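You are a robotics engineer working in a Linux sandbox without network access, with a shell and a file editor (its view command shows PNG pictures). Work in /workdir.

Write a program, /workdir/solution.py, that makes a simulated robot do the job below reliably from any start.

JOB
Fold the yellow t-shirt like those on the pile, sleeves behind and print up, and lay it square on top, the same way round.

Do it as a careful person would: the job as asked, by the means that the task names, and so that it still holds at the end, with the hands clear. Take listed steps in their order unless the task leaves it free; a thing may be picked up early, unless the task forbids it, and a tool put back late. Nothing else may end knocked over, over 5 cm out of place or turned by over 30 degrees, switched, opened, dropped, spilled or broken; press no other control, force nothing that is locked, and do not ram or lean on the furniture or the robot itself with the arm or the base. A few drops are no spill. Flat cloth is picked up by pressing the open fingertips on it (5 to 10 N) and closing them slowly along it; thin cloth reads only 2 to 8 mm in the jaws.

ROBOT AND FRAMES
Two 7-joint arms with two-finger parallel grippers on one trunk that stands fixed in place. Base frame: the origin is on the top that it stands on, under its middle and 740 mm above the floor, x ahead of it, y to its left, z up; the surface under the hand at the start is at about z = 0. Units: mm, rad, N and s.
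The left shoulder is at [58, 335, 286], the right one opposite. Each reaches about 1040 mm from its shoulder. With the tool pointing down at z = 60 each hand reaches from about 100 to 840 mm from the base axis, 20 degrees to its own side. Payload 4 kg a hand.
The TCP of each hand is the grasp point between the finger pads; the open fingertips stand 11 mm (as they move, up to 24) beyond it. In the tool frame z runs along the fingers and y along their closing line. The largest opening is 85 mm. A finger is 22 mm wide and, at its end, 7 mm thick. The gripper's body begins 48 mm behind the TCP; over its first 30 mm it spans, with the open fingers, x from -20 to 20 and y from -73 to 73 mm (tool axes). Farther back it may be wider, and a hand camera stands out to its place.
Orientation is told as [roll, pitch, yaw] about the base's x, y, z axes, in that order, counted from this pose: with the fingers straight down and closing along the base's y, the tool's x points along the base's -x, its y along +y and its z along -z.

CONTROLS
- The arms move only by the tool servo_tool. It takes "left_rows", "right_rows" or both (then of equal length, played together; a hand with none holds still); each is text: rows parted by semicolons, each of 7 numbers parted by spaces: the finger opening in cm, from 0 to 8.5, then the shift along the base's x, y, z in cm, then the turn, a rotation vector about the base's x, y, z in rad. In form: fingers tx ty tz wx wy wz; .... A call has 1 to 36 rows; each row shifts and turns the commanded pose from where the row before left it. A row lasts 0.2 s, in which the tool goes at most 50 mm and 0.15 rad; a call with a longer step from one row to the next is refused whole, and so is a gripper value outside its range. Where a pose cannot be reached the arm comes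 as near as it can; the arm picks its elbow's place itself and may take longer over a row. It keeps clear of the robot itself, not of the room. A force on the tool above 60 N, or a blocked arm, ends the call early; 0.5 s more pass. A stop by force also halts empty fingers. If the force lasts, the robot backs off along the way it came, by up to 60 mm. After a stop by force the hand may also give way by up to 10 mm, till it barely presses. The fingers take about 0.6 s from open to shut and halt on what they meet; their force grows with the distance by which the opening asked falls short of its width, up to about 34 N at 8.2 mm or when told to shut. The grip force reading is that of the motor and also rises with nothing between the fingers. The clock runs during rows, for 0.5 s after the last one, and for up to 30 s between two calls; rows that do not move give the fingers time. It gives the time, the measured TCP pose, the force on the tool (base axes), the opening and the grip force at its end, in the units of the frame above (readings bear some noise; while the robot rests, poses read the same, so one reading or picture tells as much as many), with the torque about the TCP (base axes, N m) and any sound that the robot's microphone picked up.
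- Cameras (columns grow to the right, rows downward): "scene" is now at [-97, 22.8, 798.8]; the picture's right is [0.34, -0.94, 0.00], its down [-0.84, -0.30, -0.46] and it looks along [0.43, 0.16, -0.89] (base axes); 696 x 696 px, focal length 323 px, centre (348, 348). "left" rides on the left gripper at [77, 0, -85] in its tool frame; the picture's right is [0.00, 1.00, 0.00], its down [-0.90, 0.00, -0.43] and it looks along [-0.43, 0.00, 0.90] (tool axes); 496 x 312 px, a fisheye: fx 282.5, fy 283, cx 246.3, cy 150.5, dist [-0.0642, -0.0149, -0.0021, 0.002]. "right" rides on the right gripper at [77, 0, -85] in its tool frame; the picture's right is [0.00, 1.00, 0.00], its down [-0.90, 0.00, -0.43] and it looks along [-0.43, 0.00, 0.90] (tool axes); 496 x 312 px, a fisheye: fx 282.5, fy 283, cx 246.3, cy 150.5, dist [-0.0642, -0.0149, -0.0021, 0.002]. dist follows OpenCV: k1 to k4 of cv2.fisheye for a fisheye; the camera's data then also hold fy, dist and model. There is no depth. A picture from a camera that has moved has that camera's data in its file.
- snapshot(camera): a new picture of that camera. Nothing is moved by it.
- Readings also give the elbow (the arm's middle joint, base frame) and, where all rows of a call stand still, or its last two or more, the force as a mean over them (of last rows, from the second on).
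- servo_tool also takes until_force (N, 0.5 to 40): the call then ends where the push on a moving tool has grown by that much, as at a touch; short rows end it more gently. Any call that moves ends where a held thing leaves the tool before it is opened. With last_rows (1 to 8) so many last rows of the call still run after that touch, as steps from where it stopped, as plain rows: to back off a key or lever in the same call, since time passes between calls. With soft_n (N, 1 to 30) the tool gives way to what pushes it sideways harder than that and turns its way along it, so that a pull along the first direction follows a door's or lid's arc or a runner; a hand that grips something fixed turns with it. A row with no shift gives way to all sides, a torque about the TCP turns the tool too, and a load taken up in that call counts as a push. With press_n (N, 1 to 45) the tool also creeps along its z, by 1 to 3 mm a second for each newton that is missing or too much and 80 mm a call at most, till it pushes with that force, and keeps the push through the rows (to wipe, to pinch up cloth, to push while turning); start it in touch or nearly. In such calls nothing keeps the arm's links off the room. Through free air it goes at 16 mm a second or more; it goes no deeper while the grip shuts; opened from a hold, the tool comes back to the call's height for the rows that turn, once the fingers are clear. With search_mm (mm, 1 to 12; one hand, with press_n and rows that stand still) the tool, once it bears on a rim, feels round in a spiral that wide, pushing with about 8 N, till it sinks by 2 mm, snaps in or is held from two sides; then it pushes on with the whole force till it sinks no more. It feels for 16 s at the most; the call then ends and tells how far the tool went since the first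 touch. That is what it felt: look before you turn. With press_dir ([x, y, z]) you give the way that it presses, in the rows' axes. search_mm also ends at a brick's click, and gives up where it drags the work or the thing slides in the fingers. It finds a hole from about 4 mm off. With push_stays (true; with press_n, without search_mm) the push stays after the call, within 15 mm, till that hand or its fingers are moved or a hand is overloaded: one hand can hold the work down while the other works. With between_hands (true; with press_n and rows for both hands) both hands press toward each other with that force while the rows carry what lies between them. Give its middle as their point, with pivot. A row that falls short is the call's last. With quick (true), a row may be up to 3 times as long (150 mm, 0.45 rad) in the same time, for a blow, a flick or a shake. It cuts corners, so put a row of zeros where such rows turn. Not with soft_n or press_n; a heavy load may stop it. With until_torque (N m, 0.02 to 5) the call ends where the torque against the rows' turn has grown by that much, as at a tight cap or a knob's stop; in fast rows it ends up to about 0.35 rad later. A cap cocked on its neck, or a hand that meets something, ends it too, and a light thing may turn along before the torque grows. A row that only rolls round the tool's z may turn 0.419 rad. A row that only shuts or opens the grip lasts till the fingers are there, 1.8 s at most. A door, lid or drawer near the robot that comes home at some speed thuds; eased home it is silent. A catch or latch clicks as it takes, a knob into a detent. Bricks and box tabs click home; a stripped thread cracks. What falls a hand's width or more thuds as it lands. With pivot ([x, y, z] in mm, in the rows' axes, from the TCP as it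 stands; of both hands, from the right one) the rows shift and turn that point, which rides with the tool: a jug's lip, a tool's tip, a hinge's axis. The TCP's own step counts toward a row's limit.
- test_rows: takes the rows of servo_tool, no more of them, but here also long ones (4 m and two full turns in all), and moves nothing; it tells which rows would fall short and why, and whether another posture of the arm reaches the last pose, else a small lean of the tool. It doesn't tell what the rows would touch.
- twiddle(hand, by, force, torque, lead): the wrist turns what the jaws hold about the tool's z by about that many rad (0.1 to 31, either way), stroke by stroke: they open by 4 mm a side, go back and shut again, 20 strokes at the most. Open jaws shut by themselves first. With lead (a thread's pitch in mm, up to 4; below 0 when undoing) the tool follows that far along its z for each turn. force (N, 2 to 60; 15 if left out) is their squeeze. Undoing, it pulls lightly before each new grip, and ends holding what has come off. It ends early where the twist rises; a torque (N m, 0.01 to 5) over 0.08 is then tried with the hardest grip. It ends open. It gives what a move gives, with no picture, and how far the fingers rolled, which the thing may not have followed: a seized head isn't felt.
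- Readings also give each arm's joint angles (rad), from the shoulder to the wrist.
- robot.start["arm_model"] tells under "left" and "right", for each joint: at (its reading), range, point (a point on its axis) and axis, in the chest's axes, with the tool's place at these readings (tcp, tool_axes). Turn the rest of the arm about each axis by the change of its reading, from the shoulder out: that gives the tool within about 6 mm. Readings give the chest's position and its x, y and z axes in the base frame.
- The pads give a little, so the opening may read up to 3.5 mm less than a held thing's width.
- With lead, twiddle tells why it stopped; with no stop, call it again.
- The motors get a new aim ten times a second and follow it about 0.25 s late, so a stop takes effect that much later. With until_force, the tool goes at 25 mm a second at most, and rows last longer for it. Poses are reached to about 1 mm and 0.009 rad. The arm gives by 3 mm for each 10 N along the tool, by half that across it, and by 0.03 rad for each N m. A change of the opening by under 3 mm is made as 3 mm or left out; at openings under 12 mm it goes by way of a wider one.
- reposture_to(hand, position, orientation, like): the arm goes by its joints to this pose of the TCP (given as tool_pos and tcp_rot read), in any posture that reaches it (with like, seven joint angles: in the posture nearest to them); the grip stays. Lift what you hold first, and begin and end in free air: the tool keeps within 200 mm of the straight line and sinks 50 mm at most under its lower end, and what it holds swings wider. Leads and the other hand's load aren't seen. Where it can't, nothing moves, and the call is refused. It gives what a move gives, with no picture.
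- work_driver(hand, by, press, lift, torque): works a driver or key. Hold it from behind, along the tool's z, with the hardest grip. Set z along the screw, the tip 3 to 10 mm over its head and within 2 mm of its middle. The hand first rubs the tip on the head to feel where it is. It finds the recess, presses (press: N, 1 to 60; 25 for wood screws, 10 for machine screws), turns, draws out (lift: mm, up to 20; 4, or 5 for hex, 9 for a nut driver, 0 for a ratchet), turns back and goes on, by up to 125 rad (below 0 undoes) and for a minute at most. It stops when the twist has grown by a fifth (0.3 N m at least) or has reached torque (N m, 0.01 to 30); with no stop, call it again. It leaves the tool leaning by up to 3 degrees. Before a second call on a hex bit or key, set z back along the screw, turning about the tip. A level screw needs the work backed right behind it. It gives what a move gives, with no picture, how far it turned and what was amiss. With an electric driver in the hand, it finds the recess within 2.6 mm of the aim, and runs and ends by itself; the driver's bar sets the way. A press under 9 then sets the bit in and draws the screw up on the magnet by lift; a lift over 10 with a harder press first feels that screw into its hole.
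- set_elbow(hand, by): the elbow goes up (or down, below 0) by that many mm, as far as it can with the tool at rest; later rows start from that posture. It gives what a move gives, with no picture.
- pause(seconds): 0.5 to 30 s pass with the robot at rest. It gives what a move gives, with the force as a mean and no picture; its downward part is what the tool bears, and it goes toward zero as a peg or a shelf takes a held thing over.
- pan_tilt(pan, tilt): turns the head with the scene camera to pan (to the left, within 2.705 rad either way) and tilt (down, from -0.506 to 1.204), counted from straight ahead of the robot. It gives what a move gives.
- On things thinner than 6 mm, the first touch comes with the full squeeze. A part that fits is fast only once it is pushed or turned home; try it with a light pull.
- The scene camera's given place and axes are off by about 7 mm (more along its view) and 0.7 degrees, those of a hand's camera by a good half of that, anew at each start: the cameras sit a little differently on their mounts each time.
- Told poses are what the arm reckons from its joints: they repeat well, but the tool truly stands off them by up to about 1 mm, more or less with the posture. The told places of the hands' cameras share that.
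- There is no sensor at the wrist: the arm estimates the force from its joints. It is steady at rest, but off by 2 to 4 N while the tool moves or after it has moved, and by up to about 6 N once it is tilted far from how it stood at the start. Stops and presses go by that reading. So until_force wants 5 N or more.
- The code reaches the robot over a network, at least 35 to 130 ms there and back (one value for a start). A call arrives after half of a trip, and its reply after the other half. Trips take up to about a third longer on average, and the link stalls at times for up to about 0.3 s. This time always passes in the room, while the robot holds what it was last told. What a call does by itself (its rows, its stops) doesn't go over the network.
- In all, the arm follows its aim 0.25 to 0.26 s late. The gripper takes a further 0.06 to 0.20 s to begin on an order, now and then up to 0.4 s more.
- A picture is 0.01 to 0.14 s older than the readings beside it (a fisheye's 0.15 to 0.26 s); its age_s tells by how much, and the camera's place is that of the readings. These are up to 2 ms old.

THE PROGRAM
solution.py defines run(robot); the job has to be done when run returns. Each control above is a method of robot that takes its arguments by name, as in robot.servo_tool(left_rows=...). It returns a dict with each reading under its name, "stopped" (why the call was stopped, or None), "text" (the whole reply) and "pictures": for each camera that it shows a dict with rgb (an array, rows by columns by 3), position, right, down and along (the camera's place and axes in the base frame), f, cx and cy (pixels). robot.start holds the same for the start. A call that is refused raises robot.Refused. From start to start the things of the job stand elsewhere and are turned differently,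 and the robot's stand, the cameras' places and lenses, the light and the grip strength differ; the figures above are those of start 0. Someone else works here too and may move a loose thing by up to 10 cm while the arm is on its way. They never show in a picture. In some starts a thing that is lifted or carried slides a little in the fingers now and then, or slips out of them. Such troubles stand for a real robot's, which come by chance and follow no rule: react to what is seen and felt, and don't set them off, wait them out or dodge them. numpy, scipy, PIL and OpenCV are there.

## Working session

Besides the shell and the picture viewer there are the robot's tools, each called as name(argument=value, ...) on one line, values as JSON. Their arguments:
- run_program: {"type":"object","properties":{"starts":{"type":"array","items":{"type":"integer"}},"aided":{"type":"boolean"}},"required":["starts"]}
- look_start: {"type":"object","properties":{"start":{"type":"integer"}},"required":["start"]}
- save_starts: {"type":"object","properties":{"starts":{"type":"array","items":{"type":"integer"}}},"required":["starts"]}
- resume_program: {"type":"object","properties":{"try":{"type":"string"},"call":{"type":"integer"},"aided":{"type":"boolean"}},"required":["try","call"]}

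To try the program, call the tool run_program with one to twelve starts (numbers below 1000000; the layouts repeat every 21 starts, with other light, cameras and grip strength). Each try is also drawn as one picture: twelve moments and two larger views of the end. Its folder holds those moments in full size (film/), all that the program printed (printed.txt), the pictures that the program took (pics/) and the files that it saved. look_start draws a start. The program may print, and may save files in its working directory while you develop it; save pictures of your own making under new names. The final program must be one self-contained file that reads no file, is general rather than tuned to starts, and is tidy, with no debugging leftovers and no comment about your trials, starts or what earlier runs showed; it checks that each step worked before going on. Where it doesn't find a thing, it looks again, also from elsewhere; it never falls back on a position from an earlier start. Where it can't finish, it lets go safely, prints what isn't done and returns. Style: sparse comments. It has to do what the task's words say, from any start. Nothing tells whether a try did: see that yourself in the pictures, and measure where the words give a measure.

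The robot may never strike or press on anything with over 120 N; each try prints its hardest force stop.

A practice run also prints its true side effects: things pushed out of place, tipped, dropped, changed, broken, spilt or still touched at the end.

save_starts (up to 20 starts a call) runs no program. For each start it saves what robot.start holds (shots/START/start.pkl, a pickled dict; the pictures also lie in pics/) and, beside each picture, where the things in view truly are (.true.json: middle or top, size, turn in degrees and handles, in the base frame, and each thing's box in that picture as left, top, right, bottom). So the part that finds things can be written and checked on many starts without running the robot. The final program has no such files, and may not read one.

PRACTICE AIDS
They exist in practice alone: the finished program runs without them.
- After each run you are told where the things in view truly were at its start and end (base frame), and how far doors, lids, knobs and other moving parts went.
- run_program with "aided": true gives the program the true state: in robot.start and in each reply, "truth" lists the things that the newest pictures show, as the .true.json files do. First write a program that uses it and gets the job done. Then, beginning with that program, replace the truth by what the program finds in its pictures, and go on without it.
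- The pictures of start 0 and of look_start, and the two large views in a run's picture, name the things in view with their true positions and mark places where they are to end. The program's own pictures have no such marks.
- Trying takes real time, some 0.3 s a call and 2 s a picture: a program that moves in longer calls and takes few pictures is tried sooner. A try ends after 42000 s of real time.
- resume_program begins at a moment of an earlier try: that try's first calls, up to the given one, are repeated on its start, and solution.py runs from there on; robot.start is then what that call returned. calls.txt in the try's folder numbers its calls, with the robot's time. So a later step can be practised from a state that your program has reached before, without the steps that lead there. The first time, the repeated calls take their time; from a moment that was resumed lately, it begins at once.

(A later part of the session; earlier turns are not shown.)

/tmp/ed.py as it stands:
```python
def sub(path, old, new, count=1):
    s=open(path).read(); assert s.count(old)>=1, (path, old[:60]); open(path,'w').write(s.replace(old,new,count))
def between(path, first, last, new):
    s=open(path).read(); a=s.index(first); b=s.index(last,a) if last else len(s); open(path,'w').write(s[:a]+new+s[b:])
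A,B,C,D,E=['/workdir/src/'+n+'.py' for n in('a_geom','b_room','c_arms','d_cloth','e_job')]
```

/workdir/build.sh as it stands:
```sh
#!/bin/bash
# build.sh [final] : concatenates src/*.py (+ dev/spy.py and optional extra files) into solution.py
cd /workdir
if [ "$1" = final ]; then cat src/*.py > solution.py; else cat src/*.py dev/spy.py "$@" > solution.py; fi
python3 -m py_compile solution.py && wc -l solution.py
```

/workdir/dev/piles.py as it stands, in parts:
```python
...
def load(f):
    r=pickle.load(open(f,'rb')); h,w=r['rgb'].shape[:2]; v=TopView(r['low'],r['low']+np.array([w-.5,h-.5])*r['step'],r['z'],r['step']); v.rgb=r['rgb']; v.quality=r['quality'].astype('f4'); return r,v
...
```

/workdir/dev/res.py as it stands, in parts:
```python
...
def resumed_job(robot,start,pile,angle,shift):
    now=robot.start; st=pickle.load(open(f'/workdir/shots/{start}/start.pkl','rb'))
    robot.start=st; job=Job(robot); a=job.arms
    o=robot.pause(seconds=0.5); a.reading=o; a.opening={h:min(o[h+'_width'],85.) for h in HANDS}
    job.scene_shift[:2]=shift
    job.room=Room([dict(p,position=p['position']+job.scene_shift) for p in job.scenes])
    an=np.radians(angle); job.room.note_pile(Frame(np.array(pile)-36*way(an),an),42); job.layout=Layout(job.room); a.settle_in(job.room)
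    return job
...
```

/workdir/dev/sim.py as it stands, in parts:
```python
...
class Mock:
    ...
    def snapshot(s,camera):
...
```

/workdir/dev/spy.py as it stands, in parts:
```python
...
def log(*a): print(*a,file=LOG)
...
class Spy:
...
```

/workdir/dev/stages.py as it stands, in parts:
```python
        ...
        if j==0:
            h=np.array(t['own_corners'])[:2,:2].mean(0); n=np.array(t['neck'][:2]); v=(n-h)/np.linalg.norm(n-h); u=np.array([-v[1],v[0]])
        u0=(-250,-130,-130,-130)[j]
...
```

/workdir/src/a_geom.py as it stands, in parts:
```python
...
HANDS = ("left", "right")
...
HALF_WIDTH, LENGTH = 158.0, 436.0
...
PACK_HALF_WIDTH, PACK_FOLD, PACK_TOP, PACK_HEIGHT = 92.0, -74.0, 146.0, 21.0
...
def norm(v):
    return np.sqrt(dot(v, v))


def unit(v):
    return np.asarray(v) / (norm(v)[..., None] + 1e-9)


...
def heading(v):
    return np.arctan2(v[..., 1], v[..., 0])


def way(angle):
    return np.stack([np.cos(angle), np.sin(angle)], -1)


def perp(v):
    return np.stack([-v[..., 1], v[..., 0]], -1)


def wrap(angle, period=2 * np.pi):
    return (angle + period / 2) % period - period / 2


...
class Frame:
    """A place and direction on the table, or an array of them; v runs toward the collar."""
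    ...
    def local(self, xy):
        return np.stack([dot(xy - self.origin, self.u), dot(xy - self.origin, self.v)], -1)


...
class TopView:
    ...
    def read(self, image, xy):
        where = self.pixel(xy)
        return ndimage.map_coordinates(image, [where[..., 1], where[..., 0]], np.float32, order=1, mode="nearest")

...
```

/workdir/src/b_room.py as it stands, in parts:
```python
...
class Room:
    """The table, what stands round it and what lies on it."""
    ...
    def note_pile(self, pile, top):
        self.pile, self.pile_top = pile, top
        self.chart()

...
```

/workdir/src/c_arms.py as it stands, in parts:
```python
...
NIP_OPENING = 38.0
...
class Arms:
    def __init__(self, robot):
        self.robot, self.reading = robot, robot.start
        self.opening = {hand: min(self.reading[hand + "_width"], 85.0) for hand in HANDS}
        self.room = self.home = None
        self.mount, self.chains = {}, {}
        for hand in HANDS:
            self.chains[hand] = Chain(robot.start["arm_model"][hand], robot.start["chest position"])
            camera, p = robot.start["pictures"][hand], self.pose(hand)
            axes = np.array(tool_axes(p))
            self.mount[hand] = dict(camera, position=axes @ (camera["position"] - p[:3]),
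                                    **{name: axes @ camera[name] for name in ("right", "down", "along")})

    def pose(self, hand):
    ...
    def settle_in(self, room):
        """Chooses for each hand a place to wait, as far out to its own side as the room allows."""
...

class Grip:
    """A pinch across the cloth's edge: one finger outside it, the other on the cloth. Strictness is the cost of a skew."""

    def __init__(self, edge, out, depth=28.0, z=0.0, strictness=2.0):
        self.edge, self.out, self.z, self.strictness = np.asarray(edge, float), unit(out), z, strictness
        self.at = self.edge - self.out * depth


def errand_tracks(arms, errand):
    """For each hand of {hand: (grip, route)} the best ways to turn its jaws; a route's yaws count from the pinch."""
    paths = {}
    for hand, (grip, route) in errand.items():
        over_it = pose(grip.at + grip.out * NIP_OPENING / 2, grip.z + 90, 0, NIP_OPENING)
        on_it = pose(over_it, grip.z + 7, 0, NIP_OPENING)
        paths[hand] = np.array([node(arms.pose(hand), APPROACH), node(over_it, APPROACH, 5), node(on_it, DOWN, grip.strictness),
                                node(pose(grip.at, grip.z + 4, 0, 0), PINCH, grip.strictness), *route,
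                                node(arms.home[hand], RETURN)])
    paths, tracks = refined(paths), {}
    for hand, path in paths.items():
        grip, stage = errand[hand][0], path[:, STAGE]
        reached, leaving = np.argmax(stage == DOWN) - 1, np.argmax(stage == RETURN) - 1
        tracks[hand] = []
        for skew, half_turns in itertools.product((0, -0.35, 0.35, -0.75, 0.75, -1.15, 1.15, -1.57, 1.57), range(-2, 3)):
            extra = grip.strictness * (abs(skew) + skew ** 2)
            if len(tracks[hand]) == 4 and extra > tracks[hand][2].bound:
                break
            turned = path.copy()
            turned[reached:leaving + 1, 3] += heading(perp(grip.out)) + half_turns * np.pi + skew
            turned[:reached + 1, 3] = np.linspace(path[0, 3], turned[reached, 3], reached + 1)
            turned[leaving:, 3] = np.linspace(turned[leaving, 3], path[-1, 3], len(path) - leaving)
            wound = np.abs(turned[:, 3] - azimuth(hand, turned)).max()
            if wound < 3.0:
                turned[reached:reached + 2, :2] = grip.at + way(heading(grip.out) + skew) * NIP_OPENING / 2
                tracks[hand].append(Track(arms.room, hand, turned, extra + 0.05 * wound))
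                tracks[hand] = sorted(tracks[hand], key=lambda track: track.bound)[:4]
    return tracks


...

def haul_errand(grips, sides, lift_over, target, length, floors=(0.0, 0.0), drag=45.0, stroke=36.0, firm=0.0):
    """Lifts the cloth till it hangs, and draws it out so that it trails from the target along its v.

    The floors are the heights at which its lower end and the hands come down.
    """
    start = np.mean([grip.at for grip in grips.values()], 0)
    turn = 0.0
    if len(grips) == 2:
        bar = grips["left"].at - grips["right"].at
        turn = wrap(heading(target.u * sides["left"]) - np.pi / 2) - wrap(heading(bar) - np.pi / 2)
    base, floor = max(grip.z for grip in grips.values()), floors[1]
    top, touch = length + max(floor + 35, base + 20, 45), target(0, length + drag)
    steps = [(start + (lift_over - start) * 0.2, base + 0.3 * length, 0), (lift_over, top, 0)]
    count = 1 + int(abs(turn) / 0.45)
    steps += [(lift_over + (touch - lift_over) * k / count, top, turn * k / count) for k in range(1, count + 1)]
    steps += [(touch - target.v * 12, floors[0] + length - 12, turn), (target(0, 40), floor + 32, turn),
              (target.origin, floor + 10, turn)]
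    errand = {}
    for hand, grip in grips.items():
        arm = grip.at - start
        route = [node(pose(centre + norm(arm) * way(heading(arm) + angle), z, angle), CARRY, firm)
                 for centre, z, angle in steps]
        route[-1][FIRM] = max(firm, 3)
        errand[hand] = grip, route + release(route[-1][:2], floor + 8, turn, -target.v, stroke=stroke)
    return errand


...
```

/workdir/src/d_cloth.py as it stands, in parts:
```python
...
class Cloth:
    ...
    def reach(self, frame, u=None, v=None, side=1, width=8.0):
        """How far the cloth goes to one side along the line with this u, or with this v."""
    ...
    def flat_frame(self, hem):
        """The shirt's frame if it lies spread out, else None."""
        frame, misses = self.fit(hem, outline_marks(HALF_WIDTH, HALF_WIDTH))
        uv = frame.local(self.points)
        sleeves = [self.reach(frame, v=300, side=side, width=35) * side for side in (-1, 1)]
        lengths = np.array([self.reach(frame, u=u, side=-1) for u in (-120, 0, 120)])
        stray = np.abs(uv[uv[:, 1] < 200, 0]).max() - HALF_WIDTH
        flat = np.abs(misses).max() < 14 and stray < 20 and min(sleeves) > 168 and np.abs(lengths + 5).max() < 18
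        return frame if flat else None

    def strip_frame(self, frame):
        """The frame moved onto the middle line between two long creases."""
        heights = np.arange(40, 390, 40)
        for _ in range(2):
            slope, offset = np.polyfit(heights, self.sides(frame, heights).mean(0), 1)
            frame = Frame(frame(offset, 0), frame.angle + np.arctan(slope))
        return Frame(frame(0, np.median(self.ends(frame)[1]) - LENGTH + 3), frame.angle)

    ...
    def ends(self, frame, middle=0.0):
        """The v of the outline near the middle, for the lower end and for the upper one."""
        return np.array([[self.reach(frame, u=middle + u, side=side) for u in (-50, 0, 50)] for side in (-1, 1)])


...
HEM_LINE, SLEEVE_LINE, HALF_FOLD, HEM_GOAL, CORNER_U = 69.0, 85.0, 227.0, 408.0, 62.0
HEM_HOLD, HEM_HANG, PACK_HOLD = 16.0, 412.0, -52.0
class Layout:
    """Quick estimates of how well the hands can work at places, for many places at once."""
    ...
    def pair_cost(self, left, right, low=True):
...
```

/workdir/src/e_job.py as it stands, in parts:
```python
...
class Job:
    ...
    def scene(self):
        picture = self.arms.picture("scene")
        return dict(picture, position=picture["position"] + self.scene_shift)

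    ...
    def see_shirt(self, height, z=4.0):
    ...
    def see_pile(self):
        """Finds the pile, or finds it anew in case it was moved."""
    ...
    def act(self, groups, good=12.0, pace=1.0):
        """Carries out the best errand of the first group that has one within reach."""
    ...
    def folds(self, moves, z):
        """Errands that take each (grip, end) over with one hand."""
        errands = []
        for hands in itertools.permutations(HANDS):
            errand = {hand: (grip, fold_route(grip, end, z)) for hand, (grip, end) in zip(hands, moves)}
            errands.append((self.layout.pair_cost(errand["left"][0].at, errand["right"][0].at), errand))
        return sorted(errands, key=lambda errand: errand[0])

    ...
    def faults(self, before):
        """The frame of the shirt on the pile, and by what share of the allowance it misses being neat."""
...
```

```bash
cd /workdir; cat > /tmp/p.py <<'E'
exec(open('/tmp/ed.py').read())
between(C,"class Grip:","def errand_tracks",'''class Grip:
    """A pinch across the cloth's edge: one finger on the cloth, the other outside it and lower by the tilt.

    Strictness is the cost of a skew.
    """

    def __init__(self, edge, out, depth=28.0, z=0.0, strictness=2.0, tilt=0.0):
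        self.out, self.z, self.strictness, self.tilt = unit(out), z, strictness, tilt
        self.at = edge - self.out * depth


''')
sub(C,"""                turned[reached:reached + 2, :2] = grip.at + way(heading(grip.out) + skew) * NIP_OPENING / 2
""","""                out = way(heading(grip.out) + skew)
                turned[reached:reached + 2, :2] = grip.at + out * NIP_OPENING / 2
                turned[reached:reached + 3, 4:6] = -out * grip.tilt
""")
sub(C,"def haul_errand(grips, sides, lift_over, target, length, floors=(0.0, 0.0), drag=45.0, stroke=36.0, firm=0.0):","def haul_errand(grips, sides, lift_over, target, length, floors=(0.0, 0.0), drag=45.0, stroke=36.0, firm=0.0, turn=0.0):")
sub(C,"    turn = 0.0\n    if len(grips) == 2:","    if len(grips) == 2:")
sub(D,"stray = np.abs(uv[uv[:, 1] < 200, 0]).max() - HALF_WIDTH","stray = np.abs(uv[uv[:, 1] < 200, 0]).max(initial=0) - HALF_WIDTH")
E
python3 /tmp/p.py; cat > dev/x6.py <<'EOF'

# ---- resumed experiments; the next line of dev/queue.txt is run
def resumed_job(robot,start,pile,angle,shift):
    robot.start=pickle.load(open(f'/workdir/shots/{start}/start.pkl','rb')); job=Job(robot); a=job.arms
    o=robot.pause(seconds=0.5); a.reading=o; a.opening={h:min(o[h+'_width'],85.) for h in HANDS}
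    job.scene_shift[:2]=shift
    job.room=Room([dict(p,position=p['position']+job.scene_shift) for p in job.scenes])
    an=np.radians(angle); job.room.note_pile(Frame(np.array(pile)-36*way(an),an),42); job.layout=Layout(job.room); a.settle_in(job.room); job.planned_for=job.room.pile
    return job
_follow=Arms.follow
def hang(arms,tag,hands):
    im=arms.robot.snapshot(camera='scene'); t=S['truth']
    if t:
        P=np.array([arms.pose(h) for h in hands]); m=P[:,:3].mean(0); f=Frame(m[:2],heading(perp(P[1,:2]-P[0,:2])) if len(P)==2 else P[0,3]+np.pi/2)
        log('HANG',tag,f'bar {norm(P[0,:3]-P[-1,:3]):.0f} z {m[2]:.0f}',*[np.r_[f.local(np.array(p[:2])),p[2]-m[2]].round().astype(int) for p in t['own_corners']+[t['neck']]])
    for h in hands if tag!='over' else (): cv2.imwrite(f'h_{tag}_{h[0]}.png',arms.robot.snapshot(camera=h)['pictures'][h]['rgb'][...,::-1])
def follow(self,paths,quick=False,slack=10.,pace=1.):
    if pace<1:
        z=next(iter(paths.values()))[:,2]; high=np.flatnonzero(z>z.max()-9); hang(self,'shut',list(sorted(paths)))
        for tag,a,b in (('hang',0,high[0]+1),('over',high[0]+1,high[-1]+1),('end',high[-1]+1,len(z))):
            r=_follow(self,{h:p[a:b] for h,p in paths.items()},quick,slack,pace) if b>a else None
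            if r: return r
            hang(self,tag,list(sorted(paths)))
        return None
    return _follow(self,paths,quick,slack,pace)
Arms.follow=follow
def half(job,frame,tilt,inset=12,depth=28):
    cloth=job.see_shirt(450); frame=cloth.strip_frame(frame)
    across=[cloth.reach(frame,v=45,side=side)-side*inset for side in (-1,1)]
    hem=np.array([cloth.reach(frame,u=u-np.sign(u)*8,side=-1) for u in across])
    job.act([job.folds([(Grip(frame(u,v),-frame.v,depth,strictness=8,tilt=tilt),frame(u,HEM_GOAL+hem.mean()-v)) for u,v in zip(across,hem)],16)],5)
    return job.see_shirt(400,10),frame
def finish(job,errands):
    before=job.see_pile(); job.act([errands()],5,.55); job.faults(before)
def by_collar(job,packet,frame,tilt,inset=20):
    low,high=np.median(packet.sides(frame,(350,370,390)),1); across=low+inset,high-inset
    edge=[packet.reach(frame,u=u,side=1) for u in across]; fold=np.median(packet.ends(frame)[0]); length=np.mean(edge)-fold
    grips=[Grip(frame(u,np.mean(edge)),frame.v,strictness=10,tilt=tilt) for u in across]
    def errands():
        pile=job.room.pile; target=Frame(pile(0,PACK_FOLD+length-22),pile.angle+np.pi); E=[]
        for hands in itertools.permutations(HANDS):
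            held,sides=dict(zip(hands,grips)),dict(zip(hands,(-1,1)))
            E.append((job.layout.pair_cost(held['left'].at,held['right'].at),haul_errand(held,sides,frame((low+high)/2,260),target,length-2,(42,42),5,26,5)))
        return sorted(E,key=lambda e:e[0])
    finish(job,errands)
def by_one(job,packet,frame,tilt,depth=28,drag=5):
    mid=np.median(packet.sides(frame,(265,285,305)),1).mean(); fold=packet.reach(frame,u=mid,side=-1); length=LENGTH-fold-2
    grip=Grip(frame(mid,fold),-frame.v,depth,strictness=20,tilt=tilt)
    def errands():
        pile=job.room.pile; target=Frame(pile(0,PACK_HOLD+(LENGTH-HALF_FOLD-length)/2),pile.angle)
        return [(0,haul_errand({h:grip},{},frame(mid,390),target,length,(42,42),drag,26,8,wrap(target.angle-frame.angle-np.pi))) for h in HANDS]
    finish(job,errands)
def run(robot):
    Q=open('/workdir/dev/queue.txt').read().split('\n'); open('/workdir/dev/queue.txt','w').write('\n'.join(Q[1:])); log('EXP',Q[0]); robot=Spy(robot)
    try: exec(Q[0],G,dict(robot=robot))
    except Exception as e: log(traceback.format_exc()); print('CRASH',repr(e)[:200])
    log('DONE t',S['t'],'real',round(time.time()-T0))
def j206(robot): return resumed_job(robot,17,(285.2,402.8),197,(7.5,7.5)),Frame((163.9,-197.9),np.radians(58.1))
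EOF
cat > dev/queue.txt <<'E'
job,f=j206(robot); p,f=half(job,f,.15); by_collar(job,p,f,.28)
job,f=j206(robot); p,f=half(job,f,.25,18); by_one(job,p,f,.2)
E
./build.sh dev/x6.py
```

```text
1800 solution.py
```

resume_program(try="021_start206", call=130, aided=true)

```text
start 206: the program ran to its end; ended at 404 s after 53 calls; force stops 0; side effects: none; picture: runs/022_start206/film.png
truly, at the start (base frame, mm): yellow souvenir t-shirt middle [257.0, 118.0, 26.0], its own corners (two of the hem, then the upper outer ends) [[238.0, 121.0, 1.0], [283.0, 72.0, 1.0], [312.0, 41.0, 5.0], [177.0, 176.0, 1.0]], the middle of its top edge [281.0, 6.0, 1.0], 24% lying open; folded yellow t-shirt middle [286.0, 404.0, 31.0], turned 106.0 degrees; folded yellow t-shirt middle [283.0, 408.0, 10.0], turned 104.0 degrees
truly, at the end (base frame, mm): yellow souvenir t-shirt middle [349.0, 353.0, 47.0], its own corners (two of the hem, then the upper outer ends) [[227.0, 387.0, 66.0], [241.0, 471.0, 59.0], [372.0, 304.0, 26.0], [395.0, 313.0, 23.0]], the middle of its top edge [400.0, 241.0, 2.0], 30% lying open; folded yellow t-shirt middle [286.0, 404.0, 31.0], turned 106.0 degrees; folded yellow t-shirt middle [283.0, 408.0, 10.0], turned 104.0 degrees
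```

resume_program(try="021_start206", call=130, aided=true)

```text
start 206: the program ran to its end; ended at 374 s after 46 calls; force stops 0; side effects: none; picture: runs/023_start206/film.png
truly, at the start (base frame, mm): yellow souvenir t-shirt middle [257.0, 118.0, 26.0], its own corners (two of the hem, then the upper outer ends) [[238.0, 121.0, 1.0], [283.0, 72.0, 1.0], [312.0, 41.0, 5.0], [177.0, 176.0, 1.0]], the middle of its top edge [281.0, 6.0, 1.0], 24% lying open; folded yellow t-shirt middle [286.0, 404.0, 31.0], turned 106.0 degrees; folded yellow t-shirt middle [283.0, 408.0, 10.0], turned 104.0 degrees
truly, at the end (base frame, mm): yellow souvenir t-shirt middle [304.0, 413.0, 57.0], its own corners (two of the hem, then the upper outer ends) [[217.0, 381.0, 51.0], [210.0, 393.0, 54.0], [264.0, 439.0, 64.0], [292.0, 413.0, 65.0]], the middle of its top edge [205.0, 373.0, 47.0], 23% lying open; folded yellow t-shirt middle [286.0, 404.0, 31.0], turned 106.0 degrees; folded yellow t-shirt middle [283.0, 408.0, 10.0], turned 104.0 degrees
```

```bash
cd /workdir; cat dev/queue.txt; for r in 022 023; do grep -E "EXP|[0-9]p |HANG|RESULT|SHIRT|!!|DONE|PLAN" runs/${r}_start206/log.txt | sed -E 's/ q7 [-0-9.]+//g; s/ el[0-9]+//g' | cut -c1-210; done; ls runs/022_start206 runs/023_start206; python3 dev/show.py -1.15 4 runs/022_start206/02_shirt.pkl runs/022_start206/03_end.pkl runs/023_start206/02_shirt.pkl runs/023_start206/03_end.pkl; python3 - <<'E'
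import cv2,numpy as np,glob
a=cv2.imread('/workdir/v/a.png')
F=[f'/workdir/runs/022_start206/h_{t}.png' for t in('shut_l','shut_r','hang_l','hang_r')]+glob.glob('/workdir/runs/023_start206/h_shut*')+glob.glob('/workdir/runs/023_start206/h_hang*')+glob.glob('/workdir/runs/023_start206/h_end*')
I=[cv2.resize(cv2.imread(f),(345,217)) for f in F]; I+=[I[0]*0]*(8-len(I))
cv2.imwrite('/workdir/v/a.png',np.vstack([a,np.hstack(I[:4]),np.hstack(I[4:])]))
E
```

```text
EXP job,f=j206(robot); p,f=half(job,f,.15); by_collar(job,p,f,.28)
SHIRT 01_shirt call 5 t=301.9 centre [270.5 -12.6] area 75 up False [[161, -191, 9], [166, -202, 24], [305, 110, 16], [322, 75, 15]] [384, 159, 2] 32.0
PLAN call 6 cpu 0.4 r [ 225.5 -223.2] -> [425.6 126.9] maxlean 0.53 l [ 112.  -157.1] -> [311.  191.1] maxlean 0.19 costs 2.0 [2]
  [9] t=312.3 (1632) 10p l:[ 109 -162    2] y1.0 l[0.2 0.1] w4.0 F10 r:[ 225 -225    6] y-1.1 l[-0.4  0.4] w1.9 F7 
SHIRT 02_shirt call 17 t=333.8 centre [327.6  86.6] area 37 up False [[353, 162, 9], [315, 167, 7], [305, 114, 15], [324, 78, 14]] [384, 159, 2] 40.0
PLAN call 24 cpu 11.9 r [424.9 126.4] -> [212.2 326.1] maxlean 0.52 l [308.3 193.1] -> [186.6 457.9] maxlean 0.40 costs 8.0 [999  74 210 999 528   8   8 122 999 999 999 999 999 999 999 999]
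  [27] t=361.8 (1804) 10p l:[311 195   5] y-0.4 l[-0.  -0.4] w1.6 F9 r:[426 128   5] y-1.4 l[-0.3 -0.2] w2.4 F8 
  [29] t=365.5 (1854) 10p l:[299 186   5] y-0.3 l[-0.  -0.4] w1.6 F6 
  [31] t=369.2 (1905) 10p l:[294 181   5] y-0.3 l[-0.  -0.4] w3.2 F6 
HANG shut bar 142 z 5 [ 9 -1  3] [ 46 -15   0] [ 34 -61  10] [  5 -87   9] [-20   7  -3]
HANG hang bar 136 z 291 [  0  27 -38] [ 69  24 -45] [  30   84 -276] [  -2   58 -274] [ -33  150 -289]
HANG over bar 131 z 296 [  6  14 -31] [ 72  11 -52] [-122  -66 -268] [-116  -42 -272] [-188  -47 -294]
HANG end bar 136 z 55 [-7 19 11] [71 35  8] [-98 159 -29] [-90 182 -32] [-162  184  -53]
== RESULT 03_end fault inf [0. 0.] 0.0 box [[-9, 112], [241, -75], [90, -125], [-85, 61]] own [[0, 61], [-77, 25], [120, -55], [118, -80]] neck [188, -65] top 99.0
DONE t 403.9 real 2195
EXP job,f=j206(robot); p,f=half(job,f,.25,18); by_one(job,p,f,.2)
SHIRT 01_shirt call 5 t=300.2 centre [271.1 -10.3] area 76 up False [[161, -191, 9], [166, -202, 24], [305, 110, 16], [322, 75, 15]] [384, 159, 2] 32.0
PLAN call 6 cpu 0.4 r [ 223.8 -218.6] -> [420.9 131.4] maxlean 0.62 l [ 117.5 -157.9] -> [313.9 190.9] maxlean 0.29 costs 3.0 [3]
  [9] t=310.4 (67) 10p l:[ 114 -162    4] y0.9 l[0.3 0.1] w4.8 F11 r:[ 224 -219    8] y-1.1 l[-0.4  0.5] w2.4 F5 
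SHIRT 02_shirt call 17 t=330.6 centre [330.6  88.2] area 38 up False [[360, 169, 14], [336, 168, 6], [305, 112, 15], [324, 78, 14]] [384, 159, 2] 41.0
PLAN call 24 cpu 0.1 l [292.3  18.3] -> [370.3 433.5] maxlean 0.21 costs 0.0 [0]
  [27] t=344.3 (243) 10p l:[293  15   7] y0.4 l[0.1 0.2] w6.7 F14 
HANG shut bar 0 z 7 [ 19 165   7] [ 38 152   0] [38 91  8] [ 5 69  7] [ -7 170  -5]
HANG hang bar 0 z 287 [  -8   32 -181] [   6   17 -180] [  33   -3 -114] [  1   3 -90] [ -14  -10 -191]
HANG over bar 0 z 293 [ -22   17 -186] [  -8    7 -183] [  24  -10 -118] [ -6  -4 -92] [ -27  -19 -189]
HANG end bar 0 z 53 [   3 -161    5] [  13 -164    2] [ 39 -98  14] [  4 -82  12] [  -2 -175   -8]
== RESULT 03_end fault 0.68 [ 6.6 -9.6] -2.5 box [[-86, 78], [78, 89], [71, -118], [-79, -106]] own [[3, 73], [-10, 76], [-40, 12], [-7, -8]] neck [7, 86] top 84.0
DONE t 373.6 real 533
runs/022_start206:
01_shirt.pkl
02_shirt.pkl
03_end.pkl
calls.txt
film
film.png
h_end_l.png
h_end_r.png
h_hang_l.png
h_hang_r.png
h_shut_l.png
h_shut_r.png
log.txt
pics
printed.txt
solution.py

runs/023_start206:
01_shirt.pkl
02_shirt.pkl
03_end.pkl
calls.txt
film
film.png
h_end_l.png
h_hang_l.png
h_shut_l.png
log.txt
pics
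printed.txt
solution.py
```

View /workdir/v/a.png

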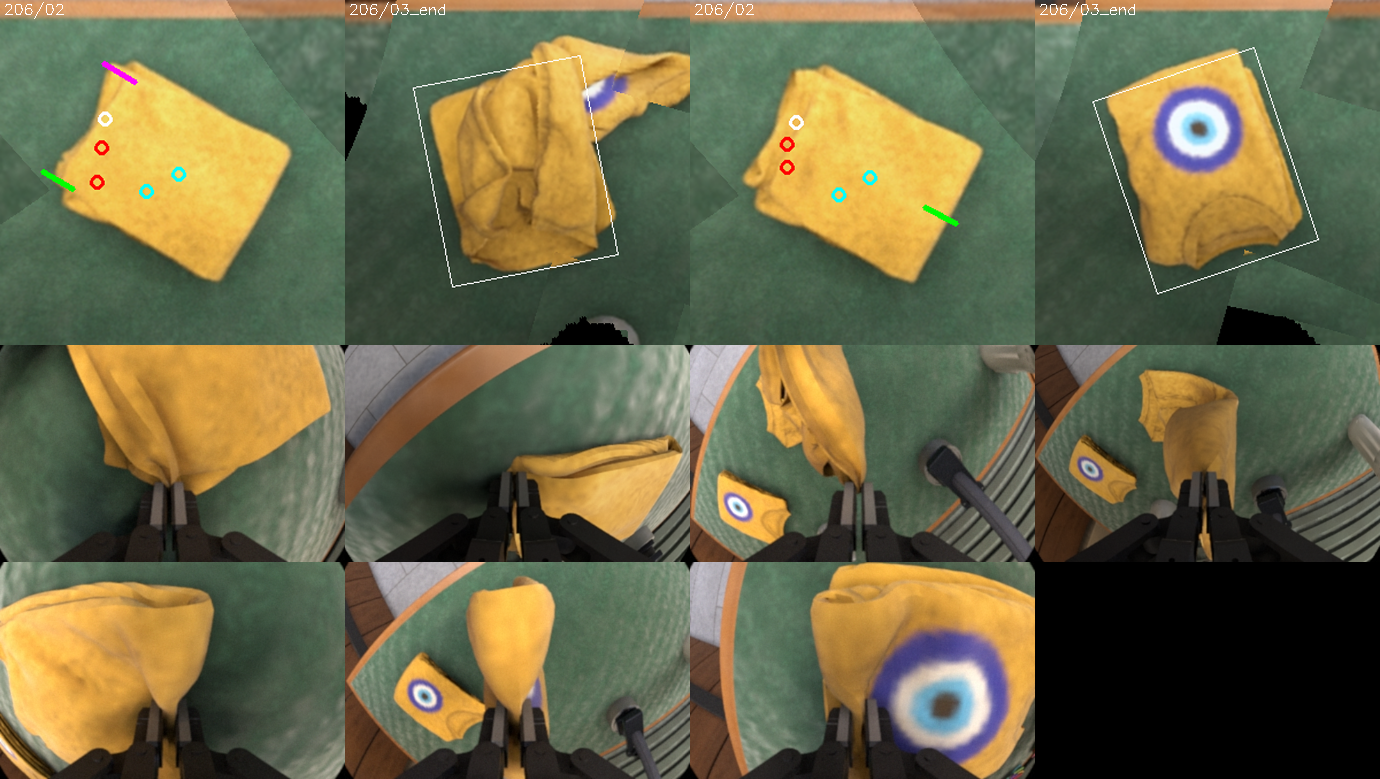

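```bash
cd /workdir && wc -l src/*.py && cat src/a_geom.py && cat build.sh && cat /tmp/ed.py
```

```text
  361 src/a_geom.py
  139 src/b_room.py
  473 src/c_arms.py
  214 src/d_cloth.py
  441 src/e_job.py
 1628 total
"""Spread the crumpled t-shirt face down, fold it like those on the pile and lay it on top.

Lengths are in mm, in the base frame. A hand's pose is the array
[x, y, z of the fingertips, heading of the hand's camera side, lean x, lean y, opening],
where the lean is the way the fingers point, times their angle from straight down.
"""
import collections
import contextlib
import itertools

import cv2
import numpy as np
from scipy import ndimage, optimize
from scipy.spatial.transform import Rotation

HANDS = ("left", "right")
OTHER = {"left": "right", "right": "left"}
SENSE = {"left": -1, "right": 1}
SHOULDER = {"left": np.array([60.0, 330.0, 286.0]), "right": np.array([60.0, -330.0, 286.0])}
UPPER_ARM, FOREARM, HAND, TIP = 421.0, 314.0, 334.0, 24.0
UP = np.array([0.0, 0.0, 1.0])

# The garment, as (u, v): across from its middle and up from its hem.
HALF_WIDTH, LENGTH = 158.0, 436.0
HALF_OUTLINE = np.array([(0, 0), (158, 0), (163, 259), (201, 255), (238, 332), (128, 400),
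                         (63, 427), (50, 435), (25, 427), (0, 425)], float)
OUTLINE = np.vstack([HALF_OUTLINE, HALF_OUTLINE[-2:0:-1] * (-1, 1)])
PRINT_RADIUS = 48.0
# A folded one, as (u, v) from the middle of its print.
PACK_HALF_WIDTH, PACK_FOLD, PACK_TOP, PACK_HEIGHT = 92.0, -74.0, 146.0, 21.0
PACK_OUTLINE = np.array([(0, -73), (72, -72), (82, -60), (88, 108), (62, 127), (49, 141), (25, 132), (0, 130)], float)


class Setback(Exception):
    """A step did not work, but the job can be taken up again."""


class Stuck(Exception):
    """The job cannot be finished."""


# ---------------------------------------------------------------- geometry

def norm(v):
    return np.sqrt(dot(v, v))


def unit(v):
    return np.asarray(v) / (norm(v)[..., None] + 1e-9)


def dot(a, b):
    return np.einsum("...i,...i", a, b)


def heading(v):
    return np.arctan2(v[..., 1], v[..., 0])


def way(angle):
    return np.stack([np.cos(angle), np.sin(angle)], -1)


def perp(v):
    return np.stack([-v[..., 1], v[..., 0]], -1)


def wrap(angle, period=2 * np.pi):
    return (angle + period / 2) % period - period / 2


def over(excess, scale):
    """Cost of going over a limit."""
    return (np.maximum(excess, 0) / scale) ** 2


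def lifted(xy, z):
    xy = np.asarray(xy, float)
    return np.concatenate([xy, np.full(xy.shape[:-1] + (1,), float(z))], -1)


def grid(*axes):
    return np.stack(np.meshgrid(*axes, indexing="ij"), -1).reshape(-1, len(axes))


def along_line(points, step):
    """Evenly spaced points on a polyline."""
    points = np.asarray(points, float)
    run = np.r_[0, np.cumsum(norm(np.diff(points, axis=0)))]
    at = np.arange(0, run[-1], step)
    return np.stack([np.interp(at, run, column) for column in points.T], -1)


def gap_to_segment(p, a, b):
    share = np.clip(dot(p - a, b - a) / (dot(b - a, b - a) + 1e-9), 0, 1)
    return norm(p - a - (b - a) * share[..., None])


class Frame:
    """A place and direction on the table, or an array of them; v runs toward the collar."""

    def __init__(self, origin, angle):
        self.origin, self.angle = np.asarray(origin, float), angle
        self.v = way(angle)
        self.u = perp(self.v)

    def __call__(self, u, v):
        return self.origin + self.u * u + self.v * v

    def __getitem__(self, index):
        return Frame(self.origin[index], self.angle[index])

    def world(self, uv):
        uv = np.asarray(uv, float)
        return self(uv[..., :1], uv[..., 1:])

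    def local(self, xy):
        return np.stack([dot(xy - self.origin, self.u), dot(xy - self.origin, self.v)], -1)


# ---------------------------------------------------------------- arm model

BALL_RADII = np.array([16, 16, 28, 28, 26, 26, 42, 42, 42, 48, 44, 46, 68, 52, 52, 62, 50, 50], float)
CAMERA, PALM, WRIST, ELBOW, MOVING = slice(4, 6), 6, 9, 12, 14
JOINT_STEP = 0.19


def pose(xy, z, yaw, opening=0.0, lean=(0.0, 0.0)):
    return np.array([xy[0], xy[1], z, yaw, lean[0], lean[1], opening], float)


def azimuth(hand, xy):
    return heading(np.asarray(xy)[..., :2] - SHOULDER[hand][:2])


def tool_axes(p):
    angle = norm(p[..., 4:6])[..., None]
    toward, side = unit(p[..., 4:6]), way(p[..., 3])
    part = dot(side, toward)[..., None]
    x = np.concatenate([side + toward * part * (np.cos(angle) - 1), part * np.sin(angle)], -1)
    z = np.concatenate([toward * np.sin(angle), -np.cos(angle)], -1)
    return x, np.cross(z, x), z


def arm_balls(hand, p, sway=0.0):
    """Centres of the balls that stand for the arm, from the fingers down; the elbow sways from its highest place."""
    x, y, z = tool_axes(p)
    tip, shoulder = p[..., :3], SHOULDER[hand]
    wrist = tip - HAND * z
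    span, out = norm(wrist - shoulder)[..., None], unit(wrist - shoulder)
    foot = (span ** 2 + UPPER_ARM ** 2 - FOREARM ** 2) / (2 * span)
    rise = np.sqrt(np.maximum(UPPER_ARM ** 2 - foot ** 2, 0))
    elbow = shoulder + out * foot + unit(UP - out * out[..., 2:]) * rise + sway
    pads, jaw = tip - 28 * z, (p[..., 6:7] / 2 + 3) * y
    knuckle, camera = tip - 95 * z, tip - 122 * z + 80 * x
    balls = [pads + jaw, pads - jaw, knuckle + 42 * y, knuckle - 42 * y, camera + 26 * y, camera - 26 * y,
             tip - 150 * z, tip - 210 * z, tip - 275 * z,
             wrist, (2 * wrist + elbow) / 3, (wrist + 2 * elbow) / 3,
             elbow, (2 * elbow + shoulder) / 3, (elbow + 2 * shoulder) / 3,
             shoulder, shoulder - 100 * UP, shoulder - 200 * UP]
    return np.stack(np.broadcast_arrays(*balls), -2)


def joint_cost(hand, p, balls):
    """How near a pose takes the joints to their ends."""
    wrist = balls[..., WRIST, :]
    span = wrist - SHOULDER[hand]
    bend = np.arccos(np.clip(dot(unit(wrist - balls[..., ELBOW, :]), unit(p[..., :3] - wrist)), -1, 1))
    return (over(norm(span) - 700, 9) + over(275 - norm(span), 8) + over(160 - norm(span[..., :2]), 12)
            + over(bend - 1.88, 0.04) + over(np.abs(p[..., 3] - heading(span)) - 2.55, 0.15))


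def clearance(balls, others, radii=BALL_RADII, count=MOVING):
    """The least gap between the first so many balls of an arm and other balls."""
    own = np.ascontiguousarray(np.moveaxis(balls[..., :count, :], (-1, -2), (0, 1)), np.float32)
    gaps = np.inf
    for centre, radius in zip(np.moveaxis(np.float32(others), (-2, -1), (0, 1)), np.float32(radii)):
        gaps = np.minimum(gaps, np.sqrt(sum((a - b) ** 2 for a, b in zip(own, centre))) - radius)
    return (gaps.T - BALL_RADII[:count]).T.min(0)


def clash_cost(*args):
    return over(20 - clearance(*args), 9)


class Chain:
    """An arm's joints. The robot turns them as little as it can, so their course can be foreseen."""

    def __init__(self, model, chest):
        self.at, self.limits = np.array(model["at"]), np.array(model["range"])
        self.points = np.array([*model["point"], model["tcp"]]) + chest
        self.axes, self.tool = unit(model["axis"]), np.array(model["tool_axes"])

    def place(self, joints):
        """A point on each joint and the TCP, the joints' axes, and the tool's axes."""
        turns = Rotation.from_rotvec(self.axes * (joints - self.at)[:, None]).as_matrix()
        turns = np.array(list(itertools.accumulate(turns, np.matmul)))
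        links = (turns @ np.diff(self.points, axis=0)[..., None])[..., 0]
        return np.cumsum([self.points[0], *links], 0), (turns @ self.axes[..., None])[..., 0], self.tool @ turns[-1].T

    def course(self, joints, path):
        """At each node the elbow's place, the strain on the joints, and the rows they need to get there."""
        elbows, strain, rows = [], [], []
        for a, b in zip([path[0], *path], path):
            count = 1 + int(max(norm(b[:3] - a[:3]) / 35, norm(b[3:6] - a[3:6]) / 0.2))
            poses, fastest = np.vstack([np.linspace(a, b, count + 1)[1:], b]), 0
            for p, goal in zip(poses, np.stack(tool_axes(poses), 1)):
                points, axes, tool = self.place(joints)
                miss = np.r_[(p[:3] - TIP * goal[2] - points[-1]) / 1000, np.cross(tool, goal).sum(0) / 2]
                effect = np.c_[np.cross(axes, points[-1] - points[:-1]) / 1000, axes]
                step = effect @ np.linalg.solve(effect.T @ effect + 1e-4 * np.eye(6), miss)
                joints, fastest = joints + step, max(fastest, np.abs(step).max())
            elbows.append(points[3])
            strain.append(over(np.abs(joints - self.limits.mean(1)) - np.ptp(self.limits, axis=1) / 2 + 0.1, 0.03).sum())
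            rows.append(min(fastest, 0.5) * count / JOINT_STEP)
        return np.array(elbows), np.array(strain), np.array(rows)


# ---------------------------------------------------------------- pictures

FELT = np.array([-0.27, 0.23])


def project(camera, points):
    """Pixel columns and rows of points; the camera's place and axes may be arrays."""
    ray = points - np.asarray(camera["position"], float)
    x, y, z = (dot(ray, np.asarray(camera[axis], float)) for axis in ("right", "down", "along"))
    off = np.hypot(x, y) + 1e-9
    angle = np.minimum(np.arctan2(off, z), 1.4)
    if camera.get("model") == "fisheye":
        radius = angle * (1 + sum(k * angle ** (2 * i + 2) for i, k in enumerate(camera["dist"])))
    else:
        radius = np.tan(angle)
    return (camera["cx"] + camera["f"] * radius * x / off,
            camera["cy"] + camera.get("fy", camera["f"]) * radius * y / off)


def in_sight(camera, column, row):
    """Inside the picture, and in a hand's picture not behind its open fingers."""
    rows, columns = camera["rgb"].shape[:2]
    inside = (column > 2) & (column < columns - 3) & (row > 2) & (row < rows - 3)
    if camera.get("model") == "fisheye":
        aside = np.abs(column - camera["cx"])
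        inside &= (aside < 205) & ((row < camera["cy"] + 30) | (aside < 76))
    return inside


def unhidden(camera, points):
    """Which points are not behind the robot, given as rows of x, y, z, radius."""
    eye, robot = np.asarray(camera["position"], float), camera["robot"]
    reach = norm(robot[:, :3] - eye)
    cone = np.sqrt(1 - np.minimum((robot[:, 3] + 8) / reach, 0.9) ** 2)
    rays = points - eye
    return ~((unit(rays) @ unit(robot[:, :3] - eye).T > cone) & (norm(rays)[..., None] > reach - 50)).any(-1)


def sharpness(camera, points):
    """How well a camera shows points of the table: 1 straight below it from 400 mm."""
    ray = np.asarray(camera["position"], float) - points
    return 400 * ray[..., 2] ** 2 / norm(ray) ** 3


def chroma(rgb):
    logs = np.log(rgb.astype(np.float32) + 4)
    return logs[..., 0] - logs[..., 1], logs[..., 1] - logs[..., 2]


def balanced(rgb):
    """The picture with its colour cast taken out, going by the felt."""
    red, green = chroma(rgb[::4, ::4])
    felt = (red < -0.12) & (green > 0) & (rgb[::4, ::4, 1] > 50)
    if felt.mean() < 0.03:
        return rgb
    gains = np.exp([FELT[0] - np.median(red[felt]), 0, np.median(green[felt]) - FELT[1]])
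    return (rgb * gains / gains.max()).astype(np.uint8)


def disc(radius):
    return cv2.getStructuringElement(cv2.MORPH_ELLIPSE, (2 * int(radius) + 1,) * 2)


def pieces(mask, least):
    """The connected parts of a mask that have at least so many pixels, largest first."""
    _, labels, stats, _ = cv2.connectedComponentsWithStats(mask.astype(np.uint8))
    areas = stats[1:, cv2.CC_STAT_AREA]
    return [labels == i + 1 for i in np.argsort(-areas) if areas[i] >= least]


class TopView:
    """A level plane as seen from straight above, pieced together from pictures."""

    def __init__(self, low, high, z, step):
        self.low, self.z, self.step = np.asarray(low, float), z, step
        xy = np.meshgrid(np.arange(low[0], high[0], step), np.arange(low[1], high[1], step))
        self.xy = np.stack(xy, -1).astype(np.float32)
        self.rgb = np.zeros(self.xy.shape[:2] + (3,), np.uint8)
        self.quality = np.zeros(self.xy.shape[:2], np.float32)
        self.bare = np.zeros(self.xy.shape[:2], bool)

    def add(self, camera, weight=1.0):
        points = lifted(self.xy, self.z)
        column, row = (a.astype(np.float32) for a in project(camera, points))
        skip = max(int(8 / self.step), 1)
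        clear = cv2.resize(unhidden(camera, points[::skip, ::skip]).astype(np.uint8), self.quality.shape[::-1])
        quality = weight * sharpness(camera, points) * in_sight(camera, column, row) * clear
        better = quality > self.quality * 1.5
        rgb = cv2.remap(camera["rgb"], column, row, cv2.INTER_CUBIC)
        self.rgb[better], self.quality[better] = rgb[better], quality[better]
        self.bare |= (quality > 0.2) & (chroma(cv2.blur(rgb, (3, 3)))[0] < FELT[0] / 2)
        return better

    def pixel(self, xy):
        return (np.asarray(xy, float) - self.low) / self.step

    def read(self, image, xy):
        where = self.pixel(xy)
        return ndimage.map_coordinates(image, [where[..., 1], where[..., 0]], np.float32, order=1, mode="nearest")

    def polygon(self, xy):
        mask = np.zeros(self.quality.shape, np.uint8)
        return cv2.fillPoly(mask, [np.round(self.pixel(xy)).astype(np.int32)], 1) > 0

    def grown(self, mask, by):
        return self.distance(mask) <= by

    def distance(self, mask):
        """Signed distance from a mask, below zero inside it."""
        inside = mask.astype(np.uint8)
        pixels = cv2.distanceTransform(1 - inside, cv2.DIST_L2, 5) - cv2.distanceTransform(inside, cv2.DIST_L2, 5)
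        return self.step * np.clip(pixels, -1e4, 1e4)

    def colours(self):
        return chroma(cv2.GaussianBlur(self.rgb, (0, 0), max(0.6, 1.2 / self.step)))

    def yellow(self):
        red, green = self.colours()
        plain = (red > -0.07) & (green > 0.39) & (green - 1.3 * red > 0.28) & (self.rgb[..., 0] > 45)
        glaring = (self.rgb[..., :2].min(-1) > 212) & (green > 0.2) & (green - 2 * red > 0.2)
        return plain | glaring

    def blue(self):
        red, green = self.colours()
        return (green < -0.25) & (np.abs(red - 0.05) < 0.4) & (self.rgb[..., 2] > 60)

    def hull(self, points):
        return self.polygon(cv2.convexHull(np.float32(points))[:, 0])

    def garments(self):
        """Yellow cloth together with its prints."""
        cloth = self.yellow()
        near = self.grown(cloth, 9)
        for ring in pieces(self.blue(), 120 / self.step ** 2):
            if near[ring].mean() > 0.15:
                cloth |= self.grown(self.hull(self.xy[ring]), 2)
        return cv2.morphologyEx(cloth.astype(np.uint8), cv2.MORPH_CLOSE, disc(2.6 / self.step)) > 0

    def footprint(self, place):
        """The garments at this place, less their flanks, which some picture shows to be felt."""
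        solid = cv2.morphologyEx((self.garments() & ~self.bare).astype(np.uint8), cv2.MORPH_OPEN, disc(3 / self.step))
        near = norm(self.xy - place) < 80
        return ndimage.binary_fill_holes(sum((part for part in pieces(solid, 500) if part[near].any()), near))
#!/bin/bash
# build.sh [final] : concatenates src/*.py (+ dev/spy.py and optional extra files) into solution.py
cd /workdir
if [ "$1" = final ]; then cat src/*.py > solution.py; else cat src/*.py dev/spy.py "$@" > solution.py; fi
python3 -m py_compile solution.py && wc -l solution.py
def sub(path, old, new, count=1):
    s=open(path).read(); assert s.count(old)>=1, (path, old[:60]); open(path,'w').write(s.replace(old,new,count))
def between(path, first, last, new):
    s=open(path).read(); a=s.index(first); b=s.index(last,a) if last else len(s); open(path,'w').write(s[:a]+new+s[b:])
A,B,C,D,E=['/workdir/src/'+n+'.py' for n in('a_geom','b_room','c_arms','d_cloth','e_job')]
```

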